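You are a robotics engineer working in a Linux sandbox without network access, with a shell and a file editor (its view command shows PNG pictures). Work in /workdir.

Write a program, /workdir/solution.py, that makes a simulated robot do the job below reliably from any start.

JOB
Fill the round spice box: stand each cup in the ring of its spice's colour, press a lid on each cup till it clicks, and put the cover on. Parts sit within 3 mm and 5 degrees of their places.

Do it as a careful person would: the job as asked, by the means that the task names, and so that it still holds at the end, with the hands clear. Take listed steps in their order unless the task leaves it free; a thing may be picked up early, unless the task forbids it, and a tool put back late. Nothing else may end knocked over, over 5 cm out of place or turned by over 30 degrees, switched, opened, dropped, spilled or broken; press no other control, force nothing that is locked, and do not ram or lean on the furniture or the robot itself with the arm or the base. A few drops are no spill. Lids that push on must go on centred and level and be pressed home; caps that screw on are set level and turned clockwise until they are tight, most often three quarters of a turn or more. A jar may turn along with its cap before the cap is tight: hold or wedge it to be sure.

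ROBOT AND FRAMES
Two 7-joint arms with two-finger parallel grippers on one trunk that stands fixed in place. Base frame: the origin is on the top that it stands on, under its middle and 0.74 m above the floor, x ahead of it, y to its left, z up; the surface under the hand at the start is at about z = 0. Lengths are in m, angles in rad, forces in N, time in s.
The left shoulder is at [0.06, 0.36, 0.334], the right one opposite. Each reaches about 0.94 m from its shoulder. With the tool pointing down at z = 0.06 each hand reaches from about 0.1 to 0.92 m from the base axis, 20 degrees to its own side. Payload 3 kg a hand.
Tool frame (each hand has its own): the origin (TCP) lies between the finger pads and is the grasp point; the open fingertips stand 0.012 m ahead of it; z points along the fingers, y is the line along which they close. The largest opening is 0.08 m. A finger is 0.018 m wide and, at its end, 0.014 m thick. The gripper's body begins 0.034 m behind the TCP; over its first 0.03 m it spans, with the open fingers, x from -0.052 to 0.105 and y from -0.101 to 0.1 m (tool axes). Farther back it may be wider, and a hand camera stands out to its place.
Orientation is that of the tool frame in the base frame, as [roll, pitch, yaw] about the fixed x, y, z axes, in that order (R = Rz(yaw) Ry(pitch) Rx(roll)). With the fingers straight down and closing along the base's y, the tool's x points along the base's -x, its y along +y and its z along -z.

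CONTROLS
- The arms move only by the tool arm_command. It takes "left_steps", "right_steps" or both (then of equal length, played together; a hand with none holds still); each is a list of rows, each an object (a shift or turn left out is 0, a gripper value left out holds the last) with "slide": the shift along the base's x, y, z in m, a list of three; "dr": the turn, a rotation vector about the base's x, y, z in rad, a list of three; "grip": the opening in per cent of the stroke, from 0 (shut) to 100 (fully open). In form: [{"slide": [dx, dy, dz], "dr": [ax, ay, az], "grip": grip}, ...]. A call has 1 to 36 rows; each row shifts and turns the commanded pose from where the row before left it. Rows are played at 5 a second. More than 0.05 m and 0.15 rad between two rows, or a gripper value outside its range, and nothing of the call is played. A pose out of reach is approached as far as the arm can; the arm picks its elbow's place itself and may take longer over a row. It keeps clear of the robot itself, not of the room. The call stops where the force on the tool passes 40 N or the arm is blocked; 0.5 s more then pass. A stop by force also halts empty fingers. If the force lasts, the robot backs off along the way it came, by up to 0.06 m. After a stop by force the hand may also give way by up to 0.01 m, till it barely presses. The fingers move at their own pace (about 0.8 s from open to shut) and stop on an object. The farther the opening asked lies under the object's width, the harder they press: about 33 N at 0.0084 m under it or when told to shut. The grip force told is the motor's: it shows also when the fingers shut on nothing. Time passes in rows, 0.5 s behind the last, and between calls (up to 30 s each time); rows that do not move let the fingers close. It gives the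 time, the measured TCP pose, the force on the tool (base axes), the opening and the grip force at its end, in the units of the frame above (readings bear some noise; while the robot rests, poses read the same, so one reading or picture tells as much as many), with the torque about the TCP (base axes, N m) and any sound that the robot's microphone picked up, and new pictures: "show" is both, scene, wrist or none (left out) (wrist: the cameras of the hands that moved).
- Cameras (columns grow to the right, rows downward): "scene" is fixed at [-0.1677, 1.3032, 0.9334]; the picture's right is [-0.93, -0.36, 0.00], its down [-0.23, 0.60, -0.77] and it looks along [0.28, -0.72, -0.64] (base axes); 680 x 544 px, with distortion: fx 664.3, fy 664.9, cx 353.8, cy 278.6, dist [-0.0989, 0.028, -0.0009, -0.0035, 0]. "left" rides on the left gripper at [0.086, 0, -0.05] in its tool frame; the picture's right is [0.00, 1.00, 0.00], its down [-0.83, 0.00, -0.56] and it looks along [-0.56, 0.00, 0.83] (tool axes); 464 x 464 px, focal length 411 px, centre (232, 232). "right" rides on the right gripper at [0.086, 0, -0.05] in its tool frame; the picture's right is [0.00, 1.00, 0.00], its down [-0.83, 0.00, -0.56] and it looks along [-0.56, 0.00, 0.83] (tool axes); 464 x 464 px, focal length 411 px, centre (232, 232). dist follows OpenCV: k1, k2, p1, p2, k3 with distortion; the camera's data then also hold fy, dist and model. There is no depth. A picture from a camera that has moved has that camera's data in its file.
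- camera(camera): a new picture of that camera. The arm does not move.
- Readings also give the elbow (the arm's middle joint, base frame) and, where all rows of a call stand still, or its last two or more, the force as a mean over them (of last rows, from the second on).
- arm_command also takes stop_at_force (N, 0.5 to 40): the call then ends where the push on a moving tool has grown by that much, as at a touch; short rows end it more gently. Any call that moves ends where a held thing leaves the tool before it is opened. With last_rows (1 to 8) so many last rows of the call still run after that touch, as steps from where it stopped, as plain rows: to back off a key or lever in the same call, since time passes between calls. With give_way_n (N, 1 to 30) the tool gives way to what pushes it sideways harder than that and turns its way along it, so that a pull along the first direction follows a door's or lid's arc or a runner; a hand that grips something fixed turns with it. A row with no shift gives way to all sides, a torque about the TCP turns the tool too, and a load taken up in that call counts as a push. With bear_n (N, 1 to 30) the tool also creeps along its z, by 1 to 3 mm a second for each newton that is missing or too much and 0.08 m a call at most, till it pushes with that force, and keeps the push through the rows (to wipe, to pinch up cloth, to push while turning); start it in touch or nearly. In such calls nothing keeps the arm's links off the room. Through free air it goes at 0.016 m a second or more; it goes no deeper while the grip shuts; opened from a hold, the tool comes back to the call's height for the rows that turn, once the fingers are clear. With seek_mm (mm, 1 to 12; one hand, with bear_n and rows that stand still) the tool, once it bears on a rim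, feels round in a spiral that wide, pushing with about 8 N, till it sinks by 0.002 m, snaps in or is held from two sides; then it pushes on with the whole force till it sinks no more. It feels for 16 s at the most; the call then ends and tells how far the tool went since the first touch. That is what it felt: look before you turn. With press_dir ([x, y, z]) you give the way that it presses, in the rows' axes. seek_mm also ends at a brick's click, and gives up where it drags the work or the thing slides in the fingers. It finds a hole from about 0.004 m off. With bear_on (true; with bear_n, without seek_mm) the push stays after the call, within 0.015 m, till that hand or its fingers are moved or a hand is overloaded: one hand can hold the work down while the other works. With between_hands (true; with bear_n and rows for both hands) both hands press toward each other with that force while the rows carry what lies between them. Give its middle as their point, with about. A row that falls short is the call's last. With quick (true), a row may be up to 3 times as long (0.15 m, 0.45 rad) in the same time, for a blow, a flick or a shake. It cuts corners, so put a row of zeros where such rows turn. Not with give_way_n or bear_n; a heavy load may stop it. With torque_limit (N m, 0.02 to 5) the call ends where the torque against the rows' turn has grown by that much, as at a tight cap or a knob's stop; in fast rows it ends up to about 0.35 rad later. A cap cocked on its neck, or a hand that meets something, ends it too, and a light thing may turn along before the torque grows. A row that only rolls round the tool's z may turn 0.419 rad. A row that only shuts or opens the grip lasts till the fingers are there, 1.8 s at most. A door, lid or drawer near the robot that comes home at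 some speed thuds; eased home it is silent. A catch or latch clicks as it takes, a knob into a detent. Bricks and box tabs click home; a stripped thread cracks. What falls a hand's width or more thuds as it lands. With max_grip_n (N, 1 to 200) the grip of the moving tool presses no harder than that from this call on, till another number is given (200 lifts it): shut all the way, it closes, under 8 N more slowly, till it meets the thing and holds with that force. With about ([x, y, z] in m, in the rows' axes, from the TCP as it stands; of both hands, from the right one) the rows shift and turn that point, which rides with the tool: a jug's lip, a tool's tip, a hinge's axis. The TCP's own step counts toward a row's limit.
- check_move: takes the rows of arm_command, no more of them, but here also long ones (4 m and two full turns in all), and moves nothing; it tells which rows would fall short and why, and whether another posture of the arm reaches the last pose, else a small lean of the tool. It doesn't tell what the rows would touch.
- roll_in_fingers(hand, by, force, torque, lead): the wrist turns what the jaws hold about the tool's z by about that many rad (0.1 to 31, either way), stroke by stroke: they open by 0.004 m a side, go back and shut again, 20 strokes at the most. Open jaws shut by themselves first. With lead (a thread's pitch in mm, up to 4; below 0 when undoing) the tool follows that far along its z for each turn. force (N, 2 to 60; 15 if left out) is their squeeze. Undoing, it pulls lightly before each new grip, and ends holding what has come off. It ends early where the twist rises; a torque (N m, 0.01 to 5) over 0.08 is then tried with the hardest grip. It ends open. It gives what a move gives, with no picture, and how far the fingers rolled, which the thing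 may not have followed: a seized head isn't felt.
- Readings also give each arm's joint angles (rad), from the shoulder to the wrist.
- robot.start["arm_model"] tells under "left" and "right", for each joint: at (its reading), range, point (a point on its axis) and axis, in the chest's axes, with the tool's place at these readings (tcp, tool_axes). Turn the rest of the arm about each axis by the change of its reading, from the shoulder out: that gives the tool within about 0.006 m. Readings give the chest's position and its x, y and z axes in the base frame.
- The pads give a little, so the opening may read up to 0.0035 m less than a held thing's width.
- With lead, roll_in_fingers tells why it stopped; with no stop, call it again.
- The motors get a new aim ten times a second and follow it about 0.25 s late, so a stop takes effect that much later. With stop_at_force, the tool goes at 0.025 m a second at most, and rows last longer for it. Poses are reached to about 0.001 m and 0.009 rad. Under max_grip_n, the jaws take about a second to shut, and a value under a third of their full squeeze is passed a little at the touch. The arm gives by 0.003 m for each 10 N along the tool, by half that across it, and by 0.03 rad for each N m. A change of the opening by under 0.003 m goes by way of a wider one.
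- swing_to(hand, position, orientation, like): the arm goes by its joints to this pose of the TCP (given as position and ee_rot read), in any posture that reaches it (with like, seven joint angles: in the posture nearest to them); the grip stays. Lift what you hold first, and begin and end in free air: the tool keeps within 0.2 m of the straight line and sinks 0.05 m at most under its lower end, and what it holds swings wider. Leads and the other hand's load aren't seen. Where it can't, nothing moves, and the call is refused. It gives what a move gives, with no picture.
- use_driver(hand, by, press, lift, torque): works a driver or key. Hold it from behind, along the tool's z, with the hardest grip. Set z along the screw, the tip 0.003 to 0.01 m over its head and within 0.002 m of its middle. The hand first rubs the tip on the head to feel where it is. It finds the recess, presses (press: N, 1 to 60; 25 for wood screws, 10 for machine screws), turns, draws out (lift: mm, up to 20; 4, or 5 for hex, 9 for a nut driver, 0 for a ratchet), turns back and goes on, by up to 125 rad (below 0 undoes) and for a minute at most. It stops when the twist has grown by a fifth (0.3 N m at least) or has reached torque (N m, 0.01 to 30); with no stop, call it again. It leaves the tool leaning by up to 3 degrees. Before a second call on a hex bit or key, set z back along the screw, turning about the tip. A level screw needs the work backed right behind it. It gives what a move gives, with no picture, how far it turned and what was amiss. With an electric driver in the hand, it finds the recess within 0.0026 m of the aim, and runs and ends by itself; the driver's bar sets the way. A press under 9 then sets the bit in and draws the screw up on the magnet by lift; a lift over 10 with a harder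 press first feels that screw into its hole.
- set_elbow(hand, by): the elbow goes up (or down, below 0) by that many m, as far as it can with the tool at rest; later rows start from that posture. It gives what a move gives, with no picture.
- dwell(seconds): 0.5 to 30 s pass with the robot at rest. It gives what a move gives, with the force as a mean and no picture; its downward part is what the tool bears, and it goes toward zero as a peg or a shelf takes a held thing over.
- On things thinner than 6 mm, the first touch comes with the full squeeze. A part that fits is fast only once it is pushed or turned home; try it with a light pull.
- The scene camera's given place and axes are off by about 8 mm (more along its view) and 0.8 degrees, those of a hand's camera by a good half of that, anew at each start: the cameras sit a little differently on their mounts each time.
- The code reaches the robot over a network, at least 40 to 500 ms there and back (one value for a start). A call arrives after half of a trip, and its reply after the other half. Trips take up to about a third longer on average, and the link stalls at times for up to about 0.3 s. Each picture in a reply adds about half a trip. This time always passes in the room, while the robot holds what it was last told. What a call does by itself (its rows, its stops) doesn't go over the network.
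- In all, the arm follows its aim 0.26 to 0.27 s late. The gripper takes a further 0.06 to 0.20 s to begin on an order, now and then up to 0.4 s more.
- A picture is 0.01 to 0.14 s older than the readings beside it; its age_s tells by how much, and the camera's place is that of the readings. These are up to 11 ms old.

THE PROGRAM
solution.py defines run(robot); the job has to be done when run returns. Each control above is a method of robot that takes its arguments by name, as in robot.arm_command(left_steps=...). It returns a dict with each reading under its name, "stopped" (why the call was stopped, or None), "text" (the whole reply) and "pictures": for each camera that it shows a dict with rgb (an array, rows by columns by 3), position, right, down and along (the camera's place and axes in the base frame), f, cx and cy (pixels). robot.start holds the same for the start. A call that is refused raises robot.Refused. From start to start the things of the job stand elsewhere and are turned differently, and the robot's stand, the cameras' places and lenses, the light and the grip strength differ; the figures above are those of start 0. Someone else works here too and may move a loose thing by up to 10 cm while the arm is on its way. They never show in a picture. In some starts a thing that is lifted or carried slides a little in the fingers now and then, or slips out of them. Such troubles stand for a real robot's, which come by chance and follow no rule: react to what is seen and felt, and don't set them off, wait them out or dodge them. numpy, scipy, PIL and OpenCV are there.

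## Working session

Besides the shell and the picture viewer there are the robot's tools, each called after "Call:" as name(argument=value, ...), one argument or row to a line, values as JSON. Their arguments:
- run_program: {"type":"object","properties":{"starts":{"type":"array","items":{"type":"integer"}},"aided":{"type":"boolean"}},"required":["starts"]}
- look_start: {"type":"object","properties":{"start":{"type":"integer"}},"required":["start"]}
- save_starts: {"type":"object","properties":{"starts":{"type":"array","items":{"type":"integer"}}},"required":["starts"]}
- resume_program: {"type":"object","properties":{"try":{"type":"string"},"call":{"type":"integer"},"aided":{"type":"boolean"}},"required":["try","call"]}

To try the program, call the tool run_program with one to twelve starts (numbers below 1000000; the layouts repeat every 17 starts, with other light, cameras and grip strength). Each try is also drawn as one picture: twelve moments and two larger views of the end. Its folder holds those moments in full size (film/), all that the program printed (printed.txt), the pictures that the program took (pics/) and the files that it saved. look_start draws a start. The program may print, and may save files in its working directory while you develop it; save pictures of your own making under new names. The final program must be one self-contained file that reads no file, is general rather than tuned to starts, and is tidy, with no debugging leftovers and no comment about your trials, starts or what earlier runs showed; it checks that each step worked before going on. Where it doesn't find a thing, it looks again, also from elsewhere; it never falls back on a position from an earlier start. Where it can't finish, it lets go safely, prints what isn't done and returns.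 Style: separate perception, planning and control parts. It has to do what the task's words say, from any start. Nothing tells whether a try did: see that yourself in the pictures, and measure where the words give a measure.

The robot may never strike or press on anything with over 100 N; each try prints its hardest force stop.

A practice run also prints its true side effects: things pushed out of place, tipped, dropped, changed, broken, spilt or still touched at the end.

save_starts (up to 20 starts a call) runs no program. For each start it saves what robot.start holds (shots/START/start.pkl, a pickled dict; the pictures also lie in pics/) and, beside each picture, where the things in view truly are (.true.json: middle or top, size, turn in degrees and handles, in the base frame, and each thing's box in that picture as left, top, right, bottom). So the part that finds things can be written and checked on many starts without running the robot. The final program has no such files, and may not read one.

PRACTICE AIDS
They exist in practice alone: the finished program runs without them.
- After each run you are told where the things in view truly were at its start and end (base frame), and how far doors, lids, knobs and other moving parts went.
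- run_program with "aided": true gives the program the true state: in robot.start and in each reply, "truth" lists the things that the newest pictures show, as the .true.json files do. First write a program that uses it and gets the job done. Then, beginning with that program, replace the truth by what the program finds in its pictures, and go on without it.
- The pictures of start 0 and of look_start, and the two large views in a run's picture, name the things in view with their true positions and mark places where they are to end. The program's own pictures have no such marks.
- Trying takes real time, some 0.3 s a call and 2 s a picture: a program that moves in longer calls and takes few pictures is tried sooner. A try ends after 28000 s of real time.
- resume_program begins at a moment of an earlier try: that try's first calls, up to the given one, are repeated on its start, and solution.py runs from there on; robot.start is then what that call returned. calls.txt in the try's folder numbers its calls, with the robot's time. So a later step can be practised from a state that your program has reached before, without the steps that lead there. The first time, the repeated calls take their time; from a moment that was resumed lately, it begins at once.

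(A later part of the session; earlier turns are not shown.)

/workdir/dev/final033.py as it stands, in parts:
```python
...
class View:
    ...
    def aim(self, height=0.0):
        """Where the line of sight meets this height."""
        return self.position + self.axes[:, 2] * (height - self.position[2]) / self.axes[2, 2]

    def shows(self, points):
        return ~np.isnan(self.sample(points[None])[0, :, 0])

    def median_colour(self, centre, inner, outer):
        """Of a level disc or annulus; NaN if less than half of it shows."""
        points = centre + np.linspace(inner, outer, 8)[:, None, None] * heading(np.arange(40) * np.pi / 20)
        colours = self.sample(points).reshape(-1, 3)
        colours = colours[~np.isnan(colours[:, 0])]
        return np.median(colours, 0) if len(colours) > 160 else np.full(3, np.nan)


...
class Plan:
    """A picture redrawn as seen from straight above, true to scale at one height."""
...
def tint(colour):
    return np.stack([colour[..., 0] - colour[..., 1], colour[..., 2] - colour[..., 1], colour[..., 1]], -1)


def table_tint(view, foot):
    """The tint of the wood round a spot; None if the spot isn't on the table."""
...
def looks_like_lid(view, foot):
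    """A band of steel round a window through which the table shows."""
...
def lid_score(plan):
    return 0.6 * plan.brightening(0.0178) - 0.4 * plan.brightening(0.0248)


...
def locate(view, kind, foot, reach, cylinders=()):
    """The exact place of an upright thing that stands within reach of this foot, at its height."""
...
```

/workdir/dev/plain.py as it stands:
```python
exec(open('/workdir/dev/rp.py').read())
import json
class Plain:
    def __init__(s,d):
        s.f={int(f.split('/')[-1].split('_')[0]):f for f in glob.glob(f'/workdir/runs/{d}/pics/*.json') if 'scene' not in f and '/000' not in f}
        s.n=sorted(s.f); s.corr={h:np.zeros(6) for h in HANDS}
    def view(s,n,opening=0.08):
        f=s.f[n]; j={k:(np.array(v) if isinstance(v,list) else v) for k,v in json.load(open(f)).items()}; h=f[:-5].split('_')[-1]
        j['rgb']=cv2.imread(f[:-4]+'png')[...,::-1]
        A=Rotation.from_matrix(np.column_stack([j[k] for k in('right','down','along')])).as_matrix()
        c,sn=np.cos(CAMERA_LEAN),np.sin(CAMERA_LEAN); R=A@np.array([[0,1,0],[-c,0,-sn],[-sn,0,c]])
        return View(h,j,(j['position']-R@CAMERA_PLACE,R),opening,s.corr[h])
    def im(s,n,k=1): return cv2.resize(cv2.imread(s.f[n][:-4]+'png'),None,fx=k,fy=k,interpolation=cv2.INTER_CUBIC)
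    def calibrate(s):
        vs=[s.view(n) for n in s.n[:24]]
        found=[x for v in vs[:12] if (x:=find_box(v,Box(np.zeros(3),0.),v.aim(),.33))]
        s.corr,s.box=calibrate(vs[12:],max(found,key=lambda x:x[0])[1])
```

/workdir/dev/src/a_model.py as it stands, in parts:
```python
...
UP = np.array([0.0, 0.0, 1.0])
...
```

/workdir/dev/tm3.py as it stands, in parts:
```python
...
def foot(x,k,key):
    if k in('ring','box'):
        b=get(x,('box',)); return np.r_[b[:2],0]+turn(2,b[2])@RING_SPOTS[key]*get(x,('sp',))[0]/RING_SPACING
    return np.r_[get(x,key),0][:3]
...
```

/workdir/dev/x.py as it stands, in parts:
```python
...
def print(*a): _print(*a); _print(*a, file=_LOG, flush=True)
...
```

```bash
cd /workdir && sed -n 180,400p dev/src/a_model.py; cat dev/load.py; nproc; ls runs | tail -80 | tr '\n' ' '; ls shots | tr '\n' ' '
```

```text
# ======================================================================================
# Model: the things
# ======================================================================================

@dataclass(frozen=True)
class Shape:
    radius: float
    height: float
    grip_width: float   # the opening that is read while it is held
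    grip_height: float  # of the fingertips' lowest corner over its foot
    seat: float         # height of its foot when it is in its place


SHAPES = {"cup": Shape(0.024, 0.040, 0.047, 0.024, 0.004),
          "lid": Shape(0.025, 0.012, 0.0495, 0.0022, 0.037),
          "cover": Shape(0.1085, 0.055, 0.029, 0.037, 0.026)}
BOX_RADIUS, BOX_BORE, BOX_HEIGHT = 0.1075, 0.1017, 0.035
RING_RADIUS, RING_HEIGHT, RING_SPACING = 0.028, 0.0165, 0.0635
SPICES = ("salt", "turmeric", "chilli", "cardamom", "pepper", "coriander", "cinnamon")
RING_SPOTS = np.vstack([np.zeros(3), RING_SPACING * heading(np.arange(6) * np.pi / 3)])


def half_height(kind, cosine):
    """From a part's middle down to its lowest point, when its axis has this cosine with the vertical."""
    return SHAPES[kind].height / 2 * np.abs(cosine) + SHAPES[kind].radius * np.sqrt(1 - np.minimum(cosine ** 2, 1))


@dataclass(eq=False)
class Part:
    """A cup, a lid or the cover. It stands upright on the table unless it has fallen."""
    kind: str
    foot: np.ndarray
    spice: str = ""
    trust: float = 0.0  # the scores of its sightings, summed
    fallen: bool = False
    axis: np.ndarray = field(default_factory=UP.copy)

    @property
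    def middle(self):
        return self.foot + SHAPES[self.kind].height / 2 * self.axis

    def cylinders(self):
        shape, (x, y, z) = SHAPES[self.kind], self.middle
        if self.kind == "cover" and not self.fallen:
            return [(x, y, shape.radius, 0.03), (x, y, 0.015, shape.height)]
        return [(x, y, shape.radius + 0.005 * self.fallen, z + half_height(self.kind, self.axis[2]))]


@dataclass
class Box:
    """The spice box. Ring 0 is the middle one, rings 1 to 6 go round it from the yaw on."""
    centre: np.ndarray
    yaw: float
    spices: tuple = ()
    filled: frozenset = frozenset()
    lidded: frozenset = frozenset()
    covered: bool = False

    def with_part(self, kind, index):
        return replace(self, filled=self.filled | {index}, lidded=self.lidded | ({index} if kind == "lid" else set()),
                       covered=kind == "cover")

    def lacking(self, kind):
        """The rings that are still to get such a part; the cover counts for the middle one."""
        done = {"cup": self.filled, "lid": self.lidded, "cover": range(0 if self.covered else 1, 7)}[kind]
        return [index for index in range(7) if index not in done]

    def ring(self, index):
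        return self.centre + turn(2, self.yaw) @ RING_SPOTS[index]

    def state(self, index):
        return "lid" if index in self.lidded else "cup" if index in self.filled else "empty"

    def seat(self, kind, index):
        return self.ring(index) + SHAPES[kind].seat * UP

    def cylinders(self, but=None):
        """Its wall, the rings that are filled, and the cups in them with their lids."""
        cup, lid = SHAPES["cup"], SHAPES["lid"]
        return ([(*self.centre[:2], BOX_RADIUS, BOX_HEIGHT, BOX_BORE)]
                + [(*self.ring(i)[:2], RING_RADIUS, RING_HEIGHT) for i in self.filled]
                + [(*self.ring(i)[:2], cup.radius, cup.seat + cup.height) for i in self.filled - {but}]
                + [(*self.ring(i)[:2], lid.radius, lid.seat + lid.height) for i in self.lidded - {but}])


@dataclass(frozen=True, eq=False)
class Grip:
    """How a part sits in a hand: it is upright at this lean, with its foot here in the tool frame.

    A fallen part may still be askew then, and the foot is the point under its middle. One that
    is pinched between its top and its bottom is righted by a roll of the hand, not by a lean.
    """
    hand: str
    kind: str
    lean: float
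    foot: np.ndarray
    askew: float = 0.0
    roll: float = 0.0

    @property
    def frame(self):
        """The part's x, y and z axes as rows, in the tool frame."""
        return tool_rotation(0, self.lean) @ turn(0, self.roll)

    @property
    def axis(self):
        return self.frame[2]

    @property
    def width(self):
        return SHAPES[self.kind].height if self.roll else SHAPES[self.kind].grip_width

    def tool_poses(self, foot, yaw):
        rotation = turn(2, yaw) @ self.frame
        return foot - rotation @ self.foot, rotation

    def taken(self, part, tool):
        """The grip that fingers in this pose get on a part; they centre and square it as they close."""
        position, rotation = tool
        x, y, z = part.axis @ rotation
        if abs(y) > 0.7:
            grip, cosine = replace(self, lean=0.0, roll=-RIGHTING_ROLL * np.sign(y)), np.sin(RIGHTING_ROLL)
        else:
            lean = wrap(np.arctan2(x, -z) - np.mean(RIGHTING_LEANS)) + np.mean(RIGHTING_LEANS)
            limits = OVERTURNING_LEANS if part.kind == "lid" and part.axis[2] < -0.9 else RIGHTING_LEANS
            grip = replace(self, lean=np.clip(lean, *limits) if part.fallen else lean)
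            cosine = np.cos(lean - grip.lean)
        middle = (part.middle - position) @ rotation * [1, 0, 1]
        return replace(grip, foot=middle - half_height(part.kind, cosine) * grip.axis, askew=np.arccos(cosine))

    def changed(self, change):
        """After the part's top has shifted (three values, in the part's axes) and it has leant about that point."""
        height, leant = SHAPES[self.kind].height, replace(self, lean=self.lean + change[3])
        return replace(leant, foot=self.foot + height * (self.axis - leant.axis) + change[:3] @ self.frame)

    def foot_at(self, tool):
        return tool[0] + tool[1] @ self.foot

    def outline(self):
        """Points round the part's foot, in the tool frame."""
        return self.foot + SHAPES[self.kind].radius * heading(np.arange(12) * np.pi / 6) @ self.frame


@dataclass
class Scene:
    """All that is known of the loose things."""
    box: Box = None
    parts: list = field(default_factory=list)
    refuted: list = field(default_factory=list)  # parts that weren't as they seemed when a hand came for them

    def is_credible(self, part):
        """No part stands in the box's place, or in a fallen one's, or where its like has twice proved false."""
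        def near(others, reach):
            return [other for other in others if np.linalg.norm((part.foot - other.middle)[:2]) < reach]

        errors = [other for other in near(self.refuted, 0.012) if (other.kind, other.spice) == (part.kind, part.spice)]
        return (np.linalg.norm(part.foot - self.box.centre) > BOX_RADIUS + SHAPES[part.kind].radius - 0.015
                and not any(other.fallen for other in near(self.parts, 0.03)) and len(errors) < 2)

    def remove(self, part):
        self.parts = [other for other in self.parts if other is not part]

    def matching(self, kind, spice):
        """The parts of this kind and spice, the surest first."""
        parts = [part for part in self.parts if (part.kind, part.spice) == (kind, spice)]
        return sorted(parts, key=lambda part: -part.trust)

    def forget_doubles(self, most_trust=np.inf):
        """There is one cup of each spice; a second one is something else that looks like it."""
        for ring, spice in enumerate(self.box.spices):
            for part in self.matching("cup", spice)[ring not in self.box.filled:]:
                if part.trust < most_trust:
                    self.remove(part)

    def part_cylinders(self, but=None):
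        return [cylinder for part in self.parts if part is not but for cylinder in part.cylinders()]

    def cylinders(self, but=None):
        return self.part_cylinders(but) + [(*self.box.centre[:2], BOX_RADIUS, BOX_HEIGHT)] + self.box.cylinders()[1:]
import sys,time,pickle,glob; sys.path.insert(0,'/workdir/dev')
for _f in sorted(glob.glob('/workdir/dev/src/*.py')): exec(compile(open(_f).read(),_f,'exec'))
from data import *
np.set_printoptions(precision=3,suppress=True,linewidth=200)
2
022_start6 022_start7 022_start8 022_start9 023_start20 023_start21 023_start22 023_start23 023_start24 023_start25 023_start26 023_start27 023_start28 023_start29 023_start30 023_start31 024_start20 024_start25 024_start27 024_start30 024_start31 024_start32 024_start33 024_start34 024_start35 024_start36 025_start34 026_start34 027_start100 027_start101 027_start102 027_start103 027_start104 027_start105 027_start106 027_start107 027_start108 027_start109 027_start110 027_start111 028_start112 028_start113 028_start114 028_start115 028_start116 028_start117 028_start118 028_start119 028_start120 028_start121 028_start122 028_start123 029_start114 030_start114 031_start25 032_start25 033_start124 033_start125 033_start126 033_start127 033_start128 033_start129 033_start130 033_start131 033_start132 033_start133 033_start134 033_start135 034_start136 034_start137 034_start138 034_start139 034_start140 034_start141 034_start142 034_start143 034_start144 034_start145 034_start146 034_start147 0 1 10 11 12 13 14 15 16 2 3 4 5 6 7 8 9 
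```

```bash
cd /workdir && cat > dev/w1.py <<'E'
exec(open('/workdir/dev/plain.py').read())
cases={'034_start137':(0.155,-0.291),'034_start140':(0.146,0.282),'034_start144':(0.169,-0.23)}
ims=[]
for d,xy in cases.items():
    P=Plain(d); P.calibrate(); foot=np.r_[xy,0]
    print(d,len(P.n),P.box.centre,P.box.spices)
    k=0
    for n in P.n:
        v=P.view(n)
        if not v.shows(foot[None]+np.array([[0,0,0.012]]))[0]: continue
        pl=Plan(v,np.r_[xy,0.012],0.04,0.0012); sc=lid_score(pl); c=sc[28:39,28:39].max()
        fix=locate(v,'lid',foot,0.006)
        table=table_tint(v,foot)
        top=fix.foot+0.012*UP
        b,w=(tint(v.median_colour(top,*r))-(table if table is not None else np.nan) for r in ((0.0195,0.023),(0.003,0.015)))
        print(n,v.hand,'d%.2f'%np.linalg.norm(v.position-foot),'off%.2f'%np.abs(foot-v.aim()).max(),'score %.2f fix %.2f'%(c,fix.score),'like',looks_like_lid(v,fix.foot),table,b,w)
E
python3 dev/w1.py
```

```text
034_start137 102 [0.334 0.009 0.   ] ('salt', 'cardamom', 'pepper', 'coriander', 'cinnamon', 'turmeric', 'chilli')
34 right d0.66 off0.31 score 0.09 fix 0.04 like False [ 0.238 -0.36   4.321] [ 0.009 -0.024 -0.003] [ 0.002 -0.007 -0.008]
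38 right d0.63 off0.22 score 0.03 fix 0.06 like False [ 0.237 -0.36   4.244] [-0.001 -0.005  0.012] [ 0.006 -0.013  0.041]
41 right d0.61 off0.21 score 0.00 fix 0.07 like False [ 0.234 -0.352  4.29 ] [ 0.002 -0.006 -0.089] [ 0.008 -0.016 -0.006]
45 right d0.61 off0.21 score 0.03 fix 0.07 like False [ 0.234 -0.358  4.438] [ 0.001 -0.002 -0.026] [ 0.007 -0.007 -0.016]
117 left d0.29 off0.12 score 0.10 fix 0.13 like False [ 0.283 -0.381  4.287] [-0.009  0.006 -0.126] [ 0.006 -0.007 -0.072]
307 left d0.20 off0.08 score 0.09 fix 0.06 like False [ 0.285 -0.382  4.401] [-0.002  0.008 -0.059] [ 0.     0.014 -0.018]
310 left d0.16 off0.06 score 0.11 fix 0.07 like False [ 0.28  -0.379  4.247] [-0.     0.011  0.089] [0.002 0.005 0.096]
321 left d0.33 off0.08 score 0.08 fix 0.03 like False [ 0.184 -0.246  4.491] [-0.037  0.031  0.044] [-0.034  0.026  0.036]
334 left d0.31 off0.15 score 0.11 fix 0.19 like False [ 0.285 -0.376  4.418] [-0.005  0.027 -0.13 ] [ 0.008 -0.011 -0.11 ]
362 left d0.22 off0.07 score 0.14 fix 0.05 like False [ 0.291 -0.387  4.466] [ 0.006  0.012 -0.034] [ 0.008 -0.012 -0.046]
375 right d0.40 off0.08 score 0.98 fix 0.66 like True [ 0.24  -0.357  4.39 ] [-0.173  0.216  0.552] [-0.097  0.164 -0.193]
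034_start140 168 [0.422 0.237 0.   ] ('salt', 'cardamom', 'pepper', 'coriander', 'cinnamon', 'turmeric', 'chilli')
12 left d0.64 off0.23 score 0.21 fix 0.05 like False [ 0.26  -0.366  4.407] [-0.006 -0.004  0.045] [-0.001  0.001  0.055]
16 left d0.61 off0.22 score 0.18 fix 0.03 like False [ 0.259 -0.369  4.382] [-0.005  0.004  0.078] [-0.001 -0.002  0.059]
19 left d0.61 off0.21 score 0.18 fix -0.00 like False [ 0.257 -0.364  4.457] [-0.008  0.004  0.056] [ 0.002 -0.001  0.033]
384 right d0.20 off0.03 score 0.91 fix 0.72 like True [ 0.248 -0.365  4.575] [-0.168  0.208  0.415] [-0.122  0.17  -0.244]
393 left d0.39 off0.05 score 0.96 fix 0.64 like True [ 0.257 -0.366  4.418] [-0.173  0.194  0.217] [-0.103  0.179 -0.269]
400 left d0.64 off0.23 score 0.97 fix 0.61 like True [ 0.257 -0.368  4.504] [-0.186  0.208  0.36 ] [-0.131  0.193 -0.347]
403 left d0.61 off0.22 score 0.98 fix 0.63 like True [ 0.257 -0.368  4.44 ] [-0.184  0.233  0.615] [-0.132  0.199 -0.092]
407 left d0.61 off0.21 score 0.97 fix 0.62 like True [ 0.259 -0.371  4.412] [-0.167  0.22   0.437] [-0.111  0.181 -0.133]
443 left d0.30 off0.05 score 0.95 fix 0.63 like True [ 0.258 -0.37   4.353] [-0.171  0.201  0.296] [-0.105  0.182 -0.227]
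451 right d0.33 off0.04 score 0.95 fix 0.68 like True [ 0.246 -0.364  4.618] [-0.159  0.195  0.334] [-0.101  0.172 -0.21 ]
454 right d0.34 off0.03 score 0.96 fix 0.68 like True [ 0.247 -0.362  4.605] [-0.172  0.239  0.451] [-0.107  0.176 -0.19 ]
657 left d0.64 off0.23 score 0.98 fix 0.60 like True [ 0.257 -0.369  4.43 ] [-0.191  0.203  0.345] [-0.125  0.186 -0.335]
660 left d0.61 off0.22 score 0.98 fix 0.64 like True [ 0.257 -0.366  4.52 ] [-0.183  0.233  0.577] [-0.143  0.213 -0.077]
663 left d0.61 off0.21 score 0.97 fix 0.63 like True [ 0.258 -0.373  4.364] [-0.168  0.221  0.435] [-0.111  0.19  -0.144]
718 left d0.64 off0.23 score 0.98 fix 0.61 like True [ 0.259 -0.37   4.42 ] [-0.188  0.203  0.37 ] [-0.116  0.19  -0.332]
721 left d0.61 off0.22 score 0.98 fix 0.65 like True [ 0.257 -0.367  4.379] [-0.185  0.239  0.625] [-0.14   0.216 -0.07 ]
724 left d0.61 off0.21 score 0.97 fix 0.63 like True [ 0.259 -0.37   4.388] [-0.173  0.221  0.442] [-0.113  0.189 -0.138]
778 left d0.65 off0.23 score 0.89 fix 0.63 like True [ 0.257 -0.369  4.486] [-0.199  0.218  0.368] [-0.128  0.191 -0.366]
782 left d0.62 off0.24 score 0.98 fix 0.66 like True [ 0.258 -0.367  4.39 ] [-0.181  0.218  0.569] [-0.142  0.196 -0.134]
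785 left d0.60 off0.17 score 0.98 fix 0.64 like True [ 0.259 -0.37   4.358] [-0.181  0.232  0.518] [-0.12   0.2   -0.143]
805 right d0.64 off0.33 score 0.34 fix 0.55 like True [ 0.252 -0.37   4.586] [-0.171  0.211  0.254] [-0.094  0.156 -0.226]
034_start144 103 [ 0.335 -0.06   0.   ] ('salt', 'chilli', 'cardamom', 'pepper', 'coriander', 'cinnamon', 'turmeric')
35 right d0.69 off0.38 score 0.58 fix 0.58 like True [ 0.239 -0.376  4.709] [-0.171  0.251  0.558] [-0.079  0.152 -0.283]
39 right d0.65 off0.23 score 0.98 fix 0.61 like True [ 0.24  -0.376  4.743] [-0.18   0.228  0.459] [-0.093  0.165 -0.198]
42 right d0.60 off0.19 score 0.97 fix 0.62 like True [ 0.24  -0.376  4.721] [-0.188  0.223  0.363] [-0.094  0.158 -0.289]
46 right d0.59 off0.14 score 0.98 fix 0.63 like True [ 0.241 -0.381  4.662] [-0.176  0.214  0.297] [-0.089  0.17  -0.35 ]
118 left d0.22 off0.07 score 0.63 fix 0.67 like True [ 0.207 -0.354  4.828] [-0.164  0.142  0.305] [-0.148  0.215 -0.515]
132 left d0.37 off0.15 score 0.25 fix 0.01 like False None [nan nan nan] [nan nan nan]
139 left d0.37 off0.15 score 0.38 fix 0.17 like True [ 0.198 -0.339  4.881] [-0.16   0.244 -0.284] [-0.148  0.22  -0.701]
157 left d0.31 off0.13 score 0.12 fix -0.07 like False None [nan nan nan] [nan nan nan]
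164 left d0.31 off0.13 score 0.70 fix 0.34 like True [ 0.205 -0.36   4.695] [-0.161  0.208  0.193] [-0.153  0.234 -0.328]
321 left d0.27 off0.10 score 0.96 fix 0.61 like True [ 0.208 -0.362  4.738] [-0.174  0.189  0.506] [-0.123  0.196 -0.331]
406 right d0.33 off0.09 score 0.78 fix 0.53 like True [ 0.235 -0.367  4.709] [-0.167  0.21   0.016] [-0.149  0.22  -0.392]
413 right d0.33 off0.09 score 0.81 fix 0.52 like True [ 0.235 -0.365  4.792] [-0.164  0.206  0.03 ] [-0.156  0.217 -0.409]
560 right d0.45 off0.17 score 0.97 fix 0.60 like True [ 0.238 -0.376  4.789] [-0.177  0.217  0.315] [-0.095  0.162 -0.39 ]
563 right d0.45 off0.17 score 0.97 fix 0.60 like True [ 0.238 -0.376  4.771] [-0.18   0.214  0.315] [-0.095  0.159 -0.391]
566 right d0.45 off0.17 score 0.97 fix 0.60 like True [ 0.238 -0.376  4.745] [-0.18   0.216  0.317] [-0.099  0.16  -0.391]
```

```bash
cd /workdir && cat dev/src/e_plan.py
```

```text
# ======================================================================================
# Planning
# ======================================================================================

LIFT = 0.075          # from a grasp or a seat up to where the hand looks and travels
LOOSE_HEIGHT = 0.055  # nothing that may be moved about is taller
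TRAVEL_MARGIN = 0.018
CARRY_TILT = 0.12
LEANS = (0.0, 0.15, -0.15, 0.3, -0.3, 0.45, -0.45, 0.6, -0.55, 0.75, 0.86)
LAST_JOINT_STEPS = np.linspace(JOINT_LOW[6] + 0.06, JOINT_HIGH[6] - 0.06, 45)
ANY_YAW = np.radians(np.arange(0, 360, 7.5))
RELAY_COST = 1.5
# Each arm waits high up on its own side, with the fingers down.
WAITING = np.array([-1.45, -0.64, 0.0, 2.36, 0.0, 1.42, -0.2])
WALL_BACK, WALL_SIDE = 0.76, -0.815  # walls are too tall for the map; no part of an arm goes past this x and this y


def cylinder_distance(points, cylinders):
    """From each point to the nearest upright cylinder (x, y, radius, top, and a tube's bore); below 0 inside."""
    least = np.full(points.shape[:-1], np.inf)
    for x, y, radius, top, *bore in cylinders:
        off_axis, over = np.hypot(points[..., 0] - x, points[..., 1] - y), points[..., 2] - top
        out = np.maximum(off_axis - radius, bore[0] - off_axis) if bore else off_axis - radius
        least = np.minimum(least, np.where((out > 0) & (over > 0), np.hypot(out, over), np.maximum(out, over)))
    return least


def placed(points, position, rotation):
    return position[:, None] + points @ rotation.transpose(0, 2, 1)


def standard_grip(hand, kind, lean, short=0.0):
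    """The usual hold on a part; leaning fingers may stop short of its middle by so much."""
    fingertip = 0.012 * np.cos(lean) + 0.009 * abs(np.sin(lean))
    grasp = np.array([0.006 * np.sin(lean) + short * np.sign(lean), 0, SHAPES[kind].grip_height + fingertip])
    return Grip(hand, kind, lean, -grasp @ tool_rotation(0, lean))


def holds_on(part):
    """Where the usual grip could close on a part that lies any way round: its foot, yaws, the width, and a cost.

    It closes across the part, or between top and bottom if those are about upright; higher holds are less sure.
    """
    shape, upright = SHAPES[part.kind], part.axis[2]
    pads, lying = shape.grip_height + 0.005, np.sqrt(1 - min(upright ** 2, 1))
    closing = np.abs(heading(ANY_YAW + np.pi / 2) @ part.axis)
    across = part.middle + (pads - shape.height / 2) * upright * part.axis
    holds = [(across + higher * UP, closing < 0.2, shape.grip_width, 80 * higher)
             for higher in np.arange(0, 0.011 * lying + 0.005 * (part.kind == "cup") + 1e-4, 0.0045)]
    if lying > 0.8:
        uphill = unit(UP - upright * part.axis)
        holds += [(part.middle + higher * uphill, closing > 0.98 * lying, shape.height, 80 * higher - 1)
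                  for higher in (0.012, 0.018, 0.023)]
    return [(point - pads * UP, yaws, width, cost)
            for point, suited, width, cost in holds for yaws in np.array_split(ANY_YAW[suited], 2)]


def open_to_grasp(grip):
    return SHAPES[grip.kind].grip_width + 0.018


def open_to_release(grip):
    return SHAPES[grip.kind].grip_width + 0.0055


def way_up(low, rotation):
    """Three tool positions from a low one up. A leaning hand also backs off, so that its camera sees the spot."""
    back = -0.7 * LIFT * rotation[..., 2] * LEVEL
    return [low, low + 0.45 * LIFT * UP + 0.2 * back, low + LIFT * UP + back]


def posture_cost(joints):
    """Low for an arm with its elbow up and well bent, its forearm not twisted, and far from its joints' ends."""
    margin = joint_margin(joints)
    return ((8 * np.clip(0.4 - margin, 0, None) ** 2 + 120 * np.clip(0.16 - margin, 0, None) ** 2).sum(-1)
            + 0.12 * (joints[..., [2, 4]] ** 2).sum(-1) + 3 * np.clip(1.0 - joints[..., 3], 0, None) ** 2
            + 6 * np.clip(np.abs(joints[..., 4]) - 1.7, 0, None) ** 2)


def travel_cost(start, goal):
    return 0.12 * np.linalg.norm(goal - start, axis=-1)


def search_areas(kind, box, lost_at=None, spots=()):
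    """Where to look for a fallen part, as middles and radii: the box and two spots beside it, the likeliest first."""
    near = box.centre if lost_at is None else lost_at * LEVEL
    spots = [*spots] + [near] * all(np.linalg.norm(spot - near) > 0.04 for spot in spots)

    def remoteness(area):
        return np.linalg.norm(area[0] - near) - area[1] / 2

    beside = sorted(((spot, 0.06) for spot in spots if np.linalg.norm(spot - box.centre) > BOX_RADIUS), key=remoteness)
    return sorted([(box.centre, 0.135 if kind == "lid" else 0.15)] + beside[:2], key=remoteness)


@dataclass
class Stance:
    """A way to bring a grip down on a spot: the arm's joints above it and at it."""
    grip: Grip
    foot: np.ndarray
    yaw: float
    high: np.ndarray
    low: np.ndarray
    opening: float
    cost: float
    on_box: bool = False

    def is_like(self, other):
        return (np.linalg.norm(self.foot - other.foot) < 0.015 and abs(wrap(self.yaw - other.yaw)) < 0.4
                and abs(self.grip.lean - other.grip.lean) < 0.2)


class Planner:
    """Finds postures and paths that keep clear of the robot, the clutter and the parts."""

    def __init__(self):
        self.random = np.random.default_rng(0)
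        self.set_clutter(np.full(MAP_SHAPE[:2], TALL_HEIGHT))

    def set_clutter(self, heights):
        self.heights, solid = heights, heights[..., None] > np.arange(MAP_SHAPE[2]) * MAP_CELL
        self.clutter = (ndimage.distance_transform_edt(~solid) - ndimage.distance_transform_edt(solid)) * MAP_CELL

    def fixed_distance(self, points):
        cells = np.moveaxis((points - MAP_CORNER) / MAP_CELL, -1, 0)
        return np.minimum.reduce([ndimage.map_coordinates(self.clutter, cells, order=1, mode="nearest"),
                                  cylinder_distance(points, STAND),
                                  WALL_BACK - points[..., 0], points[..., 1] - WALL_SIDE])

    def is_cluttered(self, spot):
        return self.fixed_distance(spot[None] * LEVEL + 0.01 * UP)[0] < 0.012

    def arm_clearance(self, hand, joints, other_arm):
        """The least distance of the arm from itself, the other arm and the room; the hand counts for the first two."""
        spheres = arm_spheres(*link_frames(hand, joints))
        a, b = SELF_PAIRS
        own = np.linalg.norm(spheres[:, a] - spheres[:, b], axis=2) - SPHERE_RADIUS[a] - SPHERE_RADIUS[b]
        others = arm_spheres(*link_frames(OTHER[hand], other_arm))[0]
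        apart = cdist(spheres.reshape(-1, 3), others) - SPHERE_RADIUS
        apart = apart.min(1).reshape(len(spheres), -1) - SPHERE_RADIUS - 0.015
        links = (SPHERE_LINK >= 2) & (SPHERE_LINK < 7)
        centres = spheres[:, links]
        room = np.minimum.reduce([self.fixed_distance(centres), centres[..., 2] - LOOSE_HEIGHT, centres[..., 0] + 0.33])
        return np.minimum.reduce([own.min(1), apart.min(1), (room - SPHERE_RADIUS[links]).min(1)])

    def travel_clearance(self, hand, joints, other_arm, grip):
        """The same with the hand and its load, which must pass over all loose things."""
        outline = hand_outline(FULL_OPENING) if grip is None else np.vstack([hand_outline(0.05), grip.outline()])
        points = placed(outline, *tool_pose(hand, joints))
        room = np.minimum(self.fixed_distance(points), points[..., 2] - LOOSE_HEIGHT)
        return np.minimum(room.min(1), self.arm_clearance(hand, joints, other_arm))

    # ---- where the arm stands to grasp, to set down and to look

    def postures(self, hand, position, rotation, margin):
        """All joint solutions (4, poses, steps, 7) over the last joint's range; NaN where there is none."""
        count, steps = len(position), len(LAST_JOINT_STEPS)
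        last_joint = np.tile(LAST_JOINT_STEPS, count)
        joints = all_postures(hand, position.repeat(steps, 0), rotation.repeat(steps, 0), last_joint)
        joints[~(joint_margin(joints).min(2) > margin)] = np.nan
        return joints.reshape(4, count, steps, 7)

    def finger_room(self, way, rotation, cylinders, opening):
        """For each way down, the least gap between the hand and the things round it."""
        middle = way[0].mean(0)
        near = [c for c in cylinders if np.hypot(c[0] - middle[0], c[1] - middle[1]) < c[2] + 0.2]
        outline, gap = hand_outline(opening, 0.011), np.inf
        body, shut_tubes = outline[:, 2] < -0.03, [c[:4] for c in near if c[4:]]  # only fingers may go into the box
        for position in way:
            points = placed(outline, position, rotation)
            distance = np.minimum(self.fixed_distance(points), cylinder_distance(points, near))
            distance[:, body] = np.minimum(distance[:, body], cylinder_distance(points[:, body], shut_tubes))
            gap = np.minimum(gap, np.where(points[..., 2].min(1) > 0.0005, distance.min(1), -1))
        return gap

    def stances(self, grip, foot, yaws, cylinders, opening, margin):
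        """The best stances that bring the grip down on a spot between these cylinders.

        A single yaw is one that was chosen before; it may have lost a little of its room since.
        """
        low, rotation = grip.tool_poses(foot, yaws)
        way = way_up(low, rotation)
        gap = self.finger_room(way, rotation, cylinders, opening)
        fits = np.nonzero(gap > (0.0007 if len(yaws) > 1 else -0.0003))[0]
        if not len(fits):
            return []
        lows, highs = (self.postures(grip.hand, end[fits], rotation[fits], margin) for end in (way[0], way[2]))
        branch, pose, step = np.nonzero(np.abs(lows - highs).max(3) < 0.6)
        lows, highs, pose = lows[branch, pose, step], highs[branch, pose, step], fits[pose]
        cost = (posture_cost(lows) + posture_cost(highs)) / 2 + 0.004 / (gap[pose] + 0.002)
        order = np.argsort(cost)[:500]
        if not len(order):
            return []
        clear = np.minimum(*(self.arm_clearance(grip.hand, joints[order], WAITING) for joints in (lows, highs)))
        cost[order] += 60 * np.clip(0.02 - clear, 0, None)
        chosen = []
        for i in sorted(order[clear > 0.001], key=cost.__getitem__):
            if len(chosen) < 14 and all(np.abs(highs[i] - stance.high).max() > 0.35 for stance in chosen):
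                chosen.append(Stance(grip, foot, yaws[pose[i]], highs[i], lows[i], opening, cost[i]))
        return chosen

    def viewpoints(self, hand, target, distance, slant, yaws, start):
        """Postures, best first, from which the camera looks at a point, by so much off the vertical."""
        rotation = tool_rotation(yaws, CAMERA_LEAN - slant)
        sight = rotation @ np.array([-np.sin(CAMERA_LEAN), 0, np.cos(CAMERA_LEAN)])
        joints = self.postures(hand, target - distance * sight - rotation @ CAMERA_PLACE, rotation, 0.08).reshape(-1, 7)
        joints = joints[~np.isnan(joints[:, 0])]
        joints = joints[np.argsort(posture_cost(joints) + travel_cost(start, joints))[:300]]
        if not len(joints):
            return []
        chosen = []
        for posture in joints[self.travel_clearance(hand, joints, WAITING, None) > TRAVEL_MARGIN]:
            if all(np.abs(posture - earlier).max() > 0.5 for earlier in chosen):
                chosen.append(posture)
        return chosen[:4]

    def table_stances(self, grip, foot, scene, part=None):
        """For taking this part from the table, or for setting one down on it."""
        cylinders = scene.cylinders(but=part) + (part.cylinders()[:-1] if part else [])
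        fingertips = ((hand_outline(open_to_grasp(grip)) - grip.foot) @ grip.axis).min()
        foot = np.r_[foot[:2], max(foot[2], 0.0015 - fingertips)]
        return self.stances(grip, foot, ANY_YAW, cylinders, open_to_grasp(grip), 0.03)

    def still_fits(self, stance, scene, part=None):
        """Whether a stance on the table has its room with things as they are now."""
        cylinders = scene.part_cylinders(but=part) + scene.box.cylinders()
        return bool(self.stances(stance.grip, stance.foot, np.array([stance.yaw]), cylinders, stance.opening, 0.03))

    def seat_stances(self, grip, scene, ring, yaws=None):
        """For a cup or a lid in this ring, or for the cover on the box."""
        if abs(grip.lean) > 0.5 or grip.askew:
            return []
        box = scene.box
        stances = self.stances(grip, box.seat(grip.kind, ring), box.yaw + ANY_YAW if yaws is None else yaws,
                               scene.part_cylinders() + box.cylinders(but=ring), open_to_release(grip), 0.06)
        return [replace(stance, cost=stance.cost + posture_cost(stance.low) + 6 * grip.lean ** 2, on_box=True)
                for stance in stances]

    def transfers(self, part, scene, ring, joints):
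        """Ways to move a part, best first: a stance to take it, and one on which it can then be brought down.

        That is over its seat if the same grip serves there; else over a spot where it can be taken anew.
        """
        seats = {(hand, lean): self.seat_stances(standard_grip(hand, part.kind, lean), scene, ring)
                 for hand in HANDS for lean in LEANS}
        least, finisher = min(((stances[0].cost, hand) for (hand, _), stances in seats.items() if stances),
                              default=(0, None))
        options = []
        for lean, short in [(lean, 0) for lean in LEANS] + [(lean, 0.004) for lean in LEANS[-3:]]:
            penalty = (1.5 if lean > 0 else 4) * lean ** 2 + 200 * short
            if finisher is None or (len(options) > 8 and sorted(cost for cost, *_ in options)[8] < least + penalty):
                continue
            for hand in HANDS:
                for take in self.table_stances(standard_grip(hand, part.kind, lean, short), part.foot, scene, part):
                    onward = [seat.cost + travel_cost(take.high, seat.high) for seat in seats[hand, lean]]
                    cost = take.cost + penalty + travel_cost(joints[hand], take.high)
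                    cost += travel_cost(joints[OTHER[hand]], WAITING)
                    if onward:
                        options.append((cost + min(onward), take, True))
                    options.append((cost + least + RELAY_COST, take, False))
        rest = replace(scene, parts=[other for other in scene.parts if other is not part])
        for _, take, direct in sorted(options, key=lambda option: option[0])[:24]:
            if direct:
                put = next(self.to_seat(take.grip, rest, ring, take.high), None)
            else:
                put = next(self.to_table(take.grip, scene, take.high, finisher), None)
            if put:
                yield take, put

    def rescues(self, part, scene, joints, failed):
        """Ways to take a part as it lies, also in a tight spot, and to stand it on the table as upright as can be.

        Those that are like a stance that has failed come later.
        """
        shape, options = SHAPES[part.kind], []
        cylinders = scene.part_cylinders(but=part) + scene.box.cylinders()
        tipping = np.arctan(2 * shape.radius / shape.height)
        for (foot, yaws, width, doubt), hand, lean, spare in product(holds_on(part), HANDS, LEANS, (0.014, 0.005)):
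            grip = standard_grip(hand, part.kind, lean)
            for take in self.stances(grip, foot, yaws, cylinders, width + spare, 0.03)[:4]:
                held = grip.taken(part, grip.tool_poses(take.foot, take.yaw))
                awkward = 6 * (held.askew / tipping) ** 4 + 2 * held.askew + 3 * held.lean ** 2 + 2 * lean ** 2
                risk = doubt - 100 * spare + 8 * sum(take.is_like(stance) for stance in failed)
                options.append((take.cost + travel_cost(joints[hand], take.high) + awkward + risk, take, held))
        for _, take, held in sorted(options, key=lambda option: option[0])[:24]:
            put = next(self.to_table(held, scene, take.high, held.hand), None)
            if put:
                yield take, put

    def reachable(self, stances, start):
        """Of the best few stances, those to which the load can be carried upright."""
        for stance in sorted(stances, key=lambda stance: stance.cost + travel_cost(start, stance.high))[:3]:
            if self.route(stance.grip.hand, start, stance.high, WAITING, stance.grip, 40):
                yield stance

    def to_seat(self, grip, scene, ring, start):
        yield from self.reachable(self.seat_stances(grip, scene, ring), start)

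    def to_table(self, grip, scene, start, next_hand):
        for spot in self.free_spots(grip.kind, scene, tool_pose(grip.hand, start)[0][0], {grip.hand, next_hand}):
            yield from self.reachable(self.table_stances(grip, spot, scene), start)

    def free_spots(self, kind, scene, near, hands):
        """Spots of bare table that are handy for these hands, best first."""
        spots = map_points()[::2, ::2].reshape(-1, 3)
        spots = spots[(np.abs(spots[:, 0] - 0.33) < 0.24) & (np.abs(spots[:, 1] - scene.box.centre[1]) < 0.4)]
        room = np.minimum(cylinder_distance(spots, scene.cylinders()), self.fixed_distance(spots + 0.1 * UP) - 0.02)
        room = np.minimum(room, self.fixed_distance(spots + 0.01 * UP)) - SHAPES[kind].radius
        cost = 0.5 * np.linalg.norm(spots - near, axis=1) + 15 * np.clip(0.06 - room, 0, None)
        for hand in hands:
            reach = np.linalg.norm((spots - SHOULDER * MIRROR[hand])[:, :2], axis=1)
            cost += 8 * np.clip(np.abs(reach - 0.53) - 0.14, 0, None)
        chosen = []
        for i in np.argsort(cost):
            if len(chosen) < 3 and room[i] > 0.02 and all(np.linalg.norm(spots[i] - spot) > 0.06 for spot in chosen):
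                chosen.append(spots[i])
        return chosen

    # ---- how it gets there

    def waiting_posture(self, hand, grip):
        """Out of the other arm's way, with any load upright."""
        return Route(self, hand, WAITING, WAITING, WAITING, grip).levelled(WAITING[None], 0.0)[0]

    def route(self, hand, start, goal, other_arm, grip=None, tries=150):
        """Postures between which the arm can swing by its joints, a load kept upright; None if none are found."""
        return Route(self, hand, start, goal, other_arm, grip).search(tries)


class Route:
    """A search for one path: straight if it can be, else by two trees that grow together."""

    def __init__(self, planner, hand, start, goal, other_arm, grip):
        self.planner, self.hand, self.other_arm, self.grip = planner, hand, other_arm, grip
        self.ends = np.array([start, goal])
        self.end_clearance = planner.travel_clearance(hand, self.ends, other_arm, grip)
        heights, rotations = tool_pose(hand, self.ends)
        self.floor = heights[:, 2].min() + 0.005
        self.end_tilt = self.tilt(rotations).max() if grip else 0

    def tilt(self, rotation):
        return np.arccos(np.clip((rotation @ self.grip.axis)[:, 2], -1, 1))

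    def allowed(self, joints):
        """The margin grows from what the two ends have to the full one."""
        away = np.linalg.norm(joints[:, None] - self.ends, axis=2)
        needed = np.minimum((self.end_clearance - 0.002 + 0.02 * away).min(1), TRAVEL_MARGIN)
        good = self.planner.travel_clearance(self.hand, joints, self.other_arm, self.grip) >= needed
        good &= joint_margin(joints).min(1) > min(0.03, joint_margin(self.ends).min() - 1e-6)
        return good & (self.tilt(tool_pose(self.hand, joints)[1]) <= self.end_tilt + CARRY_TILT) if self.grip else good

    def line(self, a, b, step):
        return np.linspace(a, b, int(np.abs(b - a).max() / step) + 3)

    def levelled(self, joints, slack):
        """The nearest postures with the load upright, but for this slack, and the hand no lower than at the ends."""
        for _ in range(8):
            position, rotation, jacobian = tool_jacobian(self.hand, joints)
            error = np.clip(self.floor - position[:, 2:], 0, None)
            if self.grip:
                righting = unit(np.cross(rotation @ self.grip.axis, UP) + 1e-12)[:, :2]
                error = np.c_[error, righting * np.clip(self.tilt(rotation) - slack, 0, None)[:, None]]
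            step = least_step(jacobian[:, 2:2 + error.shape[1]], error)
            joints = np.clip(joints + step, JOINT_LOW + 0.04, JOINT_HIGH - 0.04)
        return joints

    def advance(self, a, b):
        """The postures that can be passed on the levelled way from a to b, and whether they get there."""
        way = self.line(a, b, 0.05)
        way[1:-1] = self.levelled(way[1:-1], self.end_tilt)
        good = self.allowed(way[1:]) & (np.abs(np.diff(way, axis=0)).max(1) < 0.15)
        return way[1:1 + np.cumprod(good).sum()], good.all()

    def can_swing(self, a, b):
        way = self.line(a, b, 0.03)
        position = tool_pose(self.hand, way)[0]
        straight = np.linspace(position[0], position[-1], len(way))
        return (np.linalg.norm(position - straight, axis=1).max() < 0.12
                and position[:, 2].min() > position[[0, -1], 2].min() - 0.03 and self.allowed(way).all())

    def shortened(self, way):
        swings, at = [], 0
        while at < len(way) - 1:
            reach = len(way) - 1 - at
            while reach > 1 and not self.can_swing(way[at], way[at + reach]):
                reach = int(reach * 0.75)
            at += reach
            swings.append(way[at])
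        return swings

    def search(self, tries):
        start, goal = self.ends
        way, arrived = self.advance(start, goal)
        if arrived:
            return self.shortened([start, *way])
        trees = [[[start]], [[goal]]]  # each a list of ways from its root
        random = self.planner.random
        for attempt in range(tries):
            middle = start + random.uniform(-0.1, 1.1) * (goal - start)
            aim = np.clip(middle + random.normal(0, 0.25 + attempt / 120, (1, 7)), JOINT_LOW, JOINT_HIGH)
            aim = self.levelled(aim, self.end_tilt)[0]
            grown = []
            for tree in trees[::1 if attempt % 2 else -1]:
                branch = min(tree, key=lambda known: np.linalg.norm(known[-1] - aim))
                way, arrived = self.advance(branch[-1], aim)
                if len(way) < 2:
                    break
                tree += [[*branch, *way[:count]] for count in (*range(6, len(way), 6), len(way))]
                grown.append(tree[-1])
                aim = way[-1]
            if len(grown) == 2 and arrived:
                there, back = grown[::1 if attempt % 2 else -1]
                return self.shortened(there + back[-2::-1])
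        return None
```

```bash
cd /workdir && sed -n 1,180p dev/src/a_model.py; cat dev/v8.py
```

```text
"""Fill the round spice box: each cup into its ring, a lid on each cup, then the cover.

The file has five parts: the model of the robot and the things, perception (pictures to
places), planning (places to joint paths), control (paths and touches to robot calls) and
the job itself. Lengths are in m, angles in rad, forces in N.
"""
from dataclasses import dataclass, field, replace
from functools import cached_property
from itertools import chain, product

import cv2
import numpy as np
from scipy import ndimage
from scipy.optimize import differential_evolution, least_squares, linear_sum_assignment
from scipy.spatial.distance import cdist
from scipy.spatial.transform import Rotation

# ======================================================================================
# Model: the robot
# ======================================================================================

HANDS = ("left", "right")
OTHER = {"left": "right", "right": "left"}
UP = np.array([0.0, 0.0, 1.0])
LEVEL = np.array([1.0, 1.0, 0.0])

# The left arm is the mirror image of the right one, so one chain serves for both.
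MIRROR = {"left": np.array([1.0, -1.0, 1.0]), "right": np.ones(3)}
SHOULDER = np.array([0.06, -0.36, 0.334])
CHAIN = ((0, 0, 0), (0, 0, -1), (0, 0.316, 1), (0.0825, 0, 1),  # offset, length, quarter twists
         (-0.0825, 0.384, -1), (0, 0, 1), (0.088, 0, 1))
TOOL_LENGTH = 0.207
JOINT_SIGN = np.array([1, 1, 1, -1, 1, -1, 1.0])
JOINT_ZERO = np.array([0, 0, 0, 0, 0, np.pi, np.pi])
JOINT_LOW = np.array([-2.862, -1.727, -2.862, 0.105, -2.862, -0.575, -3.647])
JOINT_HIGH = np.array([2.862, 1.727, 2.862, 3.036, 2.862, 3.124, 2.076])
FULL_OPENING = 0.08
CAMERA_PLACE = np.array([0.086, 0.0, -0.05])
CAMERA_LEAN = 0.596  # between the camera's line of sight and the fingers
RIGHTING_LEANS, RIGHTING_ROLL = (-0.5, 0.8), 0.5  # so far the hand turns to stand a fallen part up
OVERTURNING_LEANS = (-0.7, 0.8)  # and so far to stand an upturned lid on its edge, which it holds higher up

# Spheres that cover the arm: link (7 is the tool), centre in its frame, radius.
ARM_SPHERES = np.array([
    (0, 0, -.08, 0, .06), (0, 0, -.03, 0, .06), (0, 0, 0, -.07, .06), (0, 0, 0, -.12, .06),
    (0, 0, 0, -.17, .06), (1, 0, 0, .03, .06), (1, 0, 0, .08, .06), (1, 0, -.07, .03, .055),
    (1, 0, -.12, 0, .06), (1, 0, -.17, 0, .06), (2, 0, 0, -.1, .06), (2, 0, 0, -.06, .05),
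    (2, .08, .06, 0, .055), (2, .08, .02, 0, .055), (3, 0, 0, .02, .055), (3, 0, 0, .06, .055),
    (3, -.08, .06, 0, .055), (3, -.08, .095, 0, .06), (4, 0, 0, -.22, .06), (4, 0, .05, -.18, .05),
    (4, 0, .08, -.14, .035), (4, 0, .085, -.1, .035), (4, 0, .09, -.05, .035), (4, 0, .055, 0, .05),
    (4, 0, .08, 0, .05), (5, 0, 0, 0, .05), (5, .085, -.01, 0, .048), (5, .085, .035, 0, .048),
    (6, 0, 0, .07, .048), (6, 0, .06, .082, .03), (6, 0, -.06, .082, .03), (7, .095, 0, -.062, .022),
    (7, .055, 0, -.08, .015), (7, -.035, 0, -.062, .025), (7, 0, .035, -.01, .022), (7, 0, -.035, -.01, .022),
    *[(7, 0, y, z, .028) for y in (-.078, -.026, .026, .078) for z in (-.058, -.09)]])
SPHERE_LINK = ARM_SPHERES[:, 0].astype(int)
SPHERE_RADIUS = ARM_SPHERES[:, 4]
SELF_PAIRS = np.nonzero(SPHERE_LINK[:, None] - SPHERE_LINK[None, :] >= 3)

# Upright cylinders (x, y, radius, top) that cover the two arm bases and the mast between them.
STAND = np.array([(0.06, 0.36, 0.105, 0.16), (0.06, -0.36, 0.105, 0.16), (0, 0, 0.058, 0.07),
                  (0, 0, 0.05, 0.11), (-0.005, 0, 0.027, 0.2), (-0.03, 0, 0.027, 0.35),
                  (-0.06, 0, 0.04, 1.5)])


def unit(v):
    return v / np.linalg.norm(v, axis=-1, keepdims=True)


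def wrap(angle):
    return (angle + np.pi) % (2 * np.pi) - np.pi


def heading(angle):
    """Level unit vectors at these angles from the x axis."""
    angle = np.asarray(angle, float)
    return np.stack([np.cos(angle), np.sin(angle), np.zeros_like(angle)], -1)


def turn(axis, angle):
    """Rotation matrices about the x (0), y (1) or z (2) axis."""
    angle = np.asarray(angle, float)
    i, j = (axis + 1) % 3, (axis + 2) % 3
    m = np.zeros(angle.shape + (3, 3))
    m[..., axis, axis] = 1
    m[..., i, i] = m[..., j, j] = np.cos(angle)
    m[..., j, i] = np.sin(angle)
    m[..., i, j] = -np.sin(angle)
    return m


def tool_rotation(yaw, lean):
    """Fingers down and closing level; a positive lean lifts the camera's side of the hand."""
    return turn(2, yaw) @ turn(1, np.pi + np.asarray(lean))


def link_frames(hand, joints):
    """Axes (n, 8, 3, 3) and origins (n, 8, 3) of the seven links and the tool."""
    angles = np.atleast_2d(joints) * JOINT_SIGN + JOINT_ZERO
    axes, origins = np.empty((len(angles), 8, 3, 3)), np.empty((len(angles), 8, 3))
    rot, at = np.eye(3)[None], SHOULDER
    for i, (offset, length, twist) in enumerate(CHAIN):
        at = at + offset * rot[:, :, 0]
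        rot = rot @ turn(0, twist * np.pi / 2) @ turn(2, angles[:, i])
        at = at + length * rot[:, :, 2]
        axes[:, i], origins[:, i] = rot, at
    axes[:, 7], origins[:, 7] = rot * MIRROR[hand], at + TOOL_LENGTH * rot[:, :, 2]
    return axes * MIRROR[hand][:, None], origins * MIRROR[hand]


def tool_pose(hand, joints):
    axes, origins = link_frames(hand, joints)
    return origins[:, 7], axes[:, 7]


def arm_spheres(axes, origins):
    return origins[:, SPHERE_LINK] + np.einsum("nmij,mj->nmi", axes[:, SPHERE_LINK], ARM_SPHERES[:, 1:4])


def tool_jacobian(hand, joints):
    """Tool position, tool axes and the Jacobian (n, 6, 7) of shift and turn."""
    axes, origins = link_frames(hand, joints)
    spin = axes[:, :7, :, 2] * JOINT_SIGN[:, None] * MIRROR[hand][1]
    shift = np.cross(spin, origins[:, 7:] - origins[:, :7])
    return origins[:, 7], axes[:, 7], np.concatenate([shift, spin], 2).transpose(0, 2, 1)


def joint_margin(joints):
    return np.minimum(joints - JOINT_LOW, JOINT_HIGH - joints)


def all_postures(hand, position, rotation, last_joint):
    """The four joint solutions (4, n, 7) for tool poses and angles of the last joint; NaN if none."""
    position, rotation = position * MIRROR[hand], rotation * MIRROR[hand] * MIRROR[hand][:, None]
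    q7 = last_joint + np.pi
    wrist_axes = rotation @ turn(2, -q7) @ turn(0, -np.pi / 2)
    back = SHOULDER - (position - TOOL_LENGTH * rotation[:, :, 2] - CHAIN[6][0] * wrist_axes[:, :, 0])
    upper, fore = complex(-CHAIN[3][0], -CHAIN[2][1]), complex(CHAIN[4][0], CHAIN[4][1])
    solutions = []
    with np.errstate(invalid="ignore"):
        bend = np.arccos((abs(upper) ** 2 + abs(fore) ** 2 - (back ** 2).sum(1)) / (2 * abs(upper * fore)))
        q4 = wrap(np.angle(upper / fore) + bend)
        in_elbow = upper * np.exp(-1j * q4) - fore
        in_wrist = np.einsum("nji,nj->ni", wrist_axes, back)
        roll = np.arcsin(in_wrist[:, 2] / in_elbow.real)
        for q5 in (roll, np.pi - roll):
            q6 = np.arctan2(in_elbow.imag, in_elbow.real * np.cos(q5)) - np.arctan2(in_wrist[:, 1], in_wrist[:, 0])
            rest = turn(0, np.pi / 2) @ turn(2, q4) @ turn(1, q5) @ turn(2, q6)
            m = wrist_axes @ rest.transpose(0, 2, 1)
            for s in (1, -1):
                q1, q3 = np.arctan2(s * m[:, 1, 2], s * m[:, 0, 2]), np.arctan2(s * m[:, 2, 1], -s * m[:, 2, 0])
                solutions.append(np.stack([q1, s * np.arccos(m[:, 2, 2]), q3, q4, q5, q6, q7], 1))
    middle = (JOINT_LOW + JOINT_HIGH) / 2
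    return middle + wrap((np.array(solutions) - JOINT_ZERO) * JOINT_SIGN - middle)


def least_step(jacobian, error):
    """The smallest damped joint step that takes out the error."""
    flipped = jacobian.transpose(0, 2, 1)
    gram = jacobian @ flipped + 1e-5 * np.eye(jacobian.shape[1])
    step = (flipped @ np.linalg.solve(gram, error[..., None]))[..., 0]
    return step * np.minimum(1, 0.3 / (np.abs(step).max(1, keepdims=True) + 1e-9))


def hand_outline(opening, spacing=0.035):
    """Points on the edges of the gripper and its camera, at most so far apart, and on its fingers; tool frame."""
    def along(start, end):
        return np.linspace(start, end, int(np.linalg.norm(np.subtract(end, start)) / spacing) + 2)

    flank = np.vstack([along((0.021, -0.034), (0.025, -0.065))[:-1], along((0.025, -0.065), (0.025, -0.099))])
    camera = np.vstack([along((0.087, -0.043), (0.105, -0.055))[:-1], along((0.105, -0.055), (0.111, -0.071))])
    back = along((-0.052, -0.042), (-0.052, -0.08))
    profiles = ((flank, 0.1), (flank * (-1, 1), 0.1), (camera, 0.015), (back, 0.018))
    body = [(x, y, z) for profile, half_width in profiles for x, z in profile for y in along(-half_width, half_width)]
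    sections = ((0.012, 0.014), (0.003, 0.014), (-0.006, 0.014), (-0.014, 0.02), (-0.022, 0.026))
    fingers = [(x, side * (opening / 2 + share * thick), z) for z, thick in sections for side in (-1, 1)
               for x, share in ((-0.009, 0), (0.009, 0), (-0.009, 1), (0, 1), (0.009, 1))]
    tips = [(x, side * (opening / 2 + y), 0.012) for x in (-0.009, 0.009) for side in (-1, 1) for y in (0.005, 0.009)]
    return np.array(body + fingers + tips)  # so close at the tips that the box's wall can't pass between them


exec(open('/workdir/dev/plain.py').read())
import os
out={}
for st in range(100+int(sys.argv[1]),117,2):
    d=glob.glob(f'/workdir/runs/02[78]_start{st}')[0].split('/')[-1]; f=f'/workdir/dev/sc{st}.pkl'
    if not os.path.exists(f):
        P=Plain(d); P.calibrate(); sc=Scene(P.box,[]); vs=[P.view(n) for n in P.n[:12]]
        for v in vs: update_parts(sc,v,.33)
        sc.forget_doubles(SURE_TRUST); pickle.dump((vars(sc.box),[vars(p) for p in sc.parts],clutter_heights(vs,sc.cylinders()+list(STAND))),open(f,'wb'))
    b,ps,h=pickle.load(open(f,'rb')); pl=Planner(); pl.set_clutter(h)
    old={}; exec(open('/workdir/dev/src027/a_model.py').read(),old); new=hand_outline; res=[]
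    for hand_outline in (lambda o,s=0:old['hand_outline'](o),new):
        sc=Scene(Box(**b),[Part(**p) for p in ps]); t=time.time(); r=[]
        for kind in SHAPES:
            for ring in sc.box.lacking(kind):
                m=sc.matching(kind,sc.box.spices[ring] if kind=='cup' else '')
                if m:
                    x=next(pl.transfers(m[0],sc,ring,{h:WAITING for h in HANDS}),None); sc.remove(m[0])
                    r.append((kind,ring,x and (x[0].grip.hand[0],x[0].grip.lean,round(float(x[0].cost),1),x[1].on_box,round(float(x[1].cost),1))))
                sc.box=sc.box.with_part(kind,ring)
        res.append((r,round(time.time()-t)))
    print(st,len(res[1][0]),res[0][1],res[1][1],[(a,b[2]) for a,b in zip(res[0][0],res[1][0]) if not b[2] or not a[2] or a[2][3]!=b[2][3] or b[2][2]+b[2][4]>a[2][2]+a[2][4]+.4],flush=True)
print(len(hand_outline(.05)),len(hand_outline(.05,.011)),len(old['hand_outline'](.05)))
```

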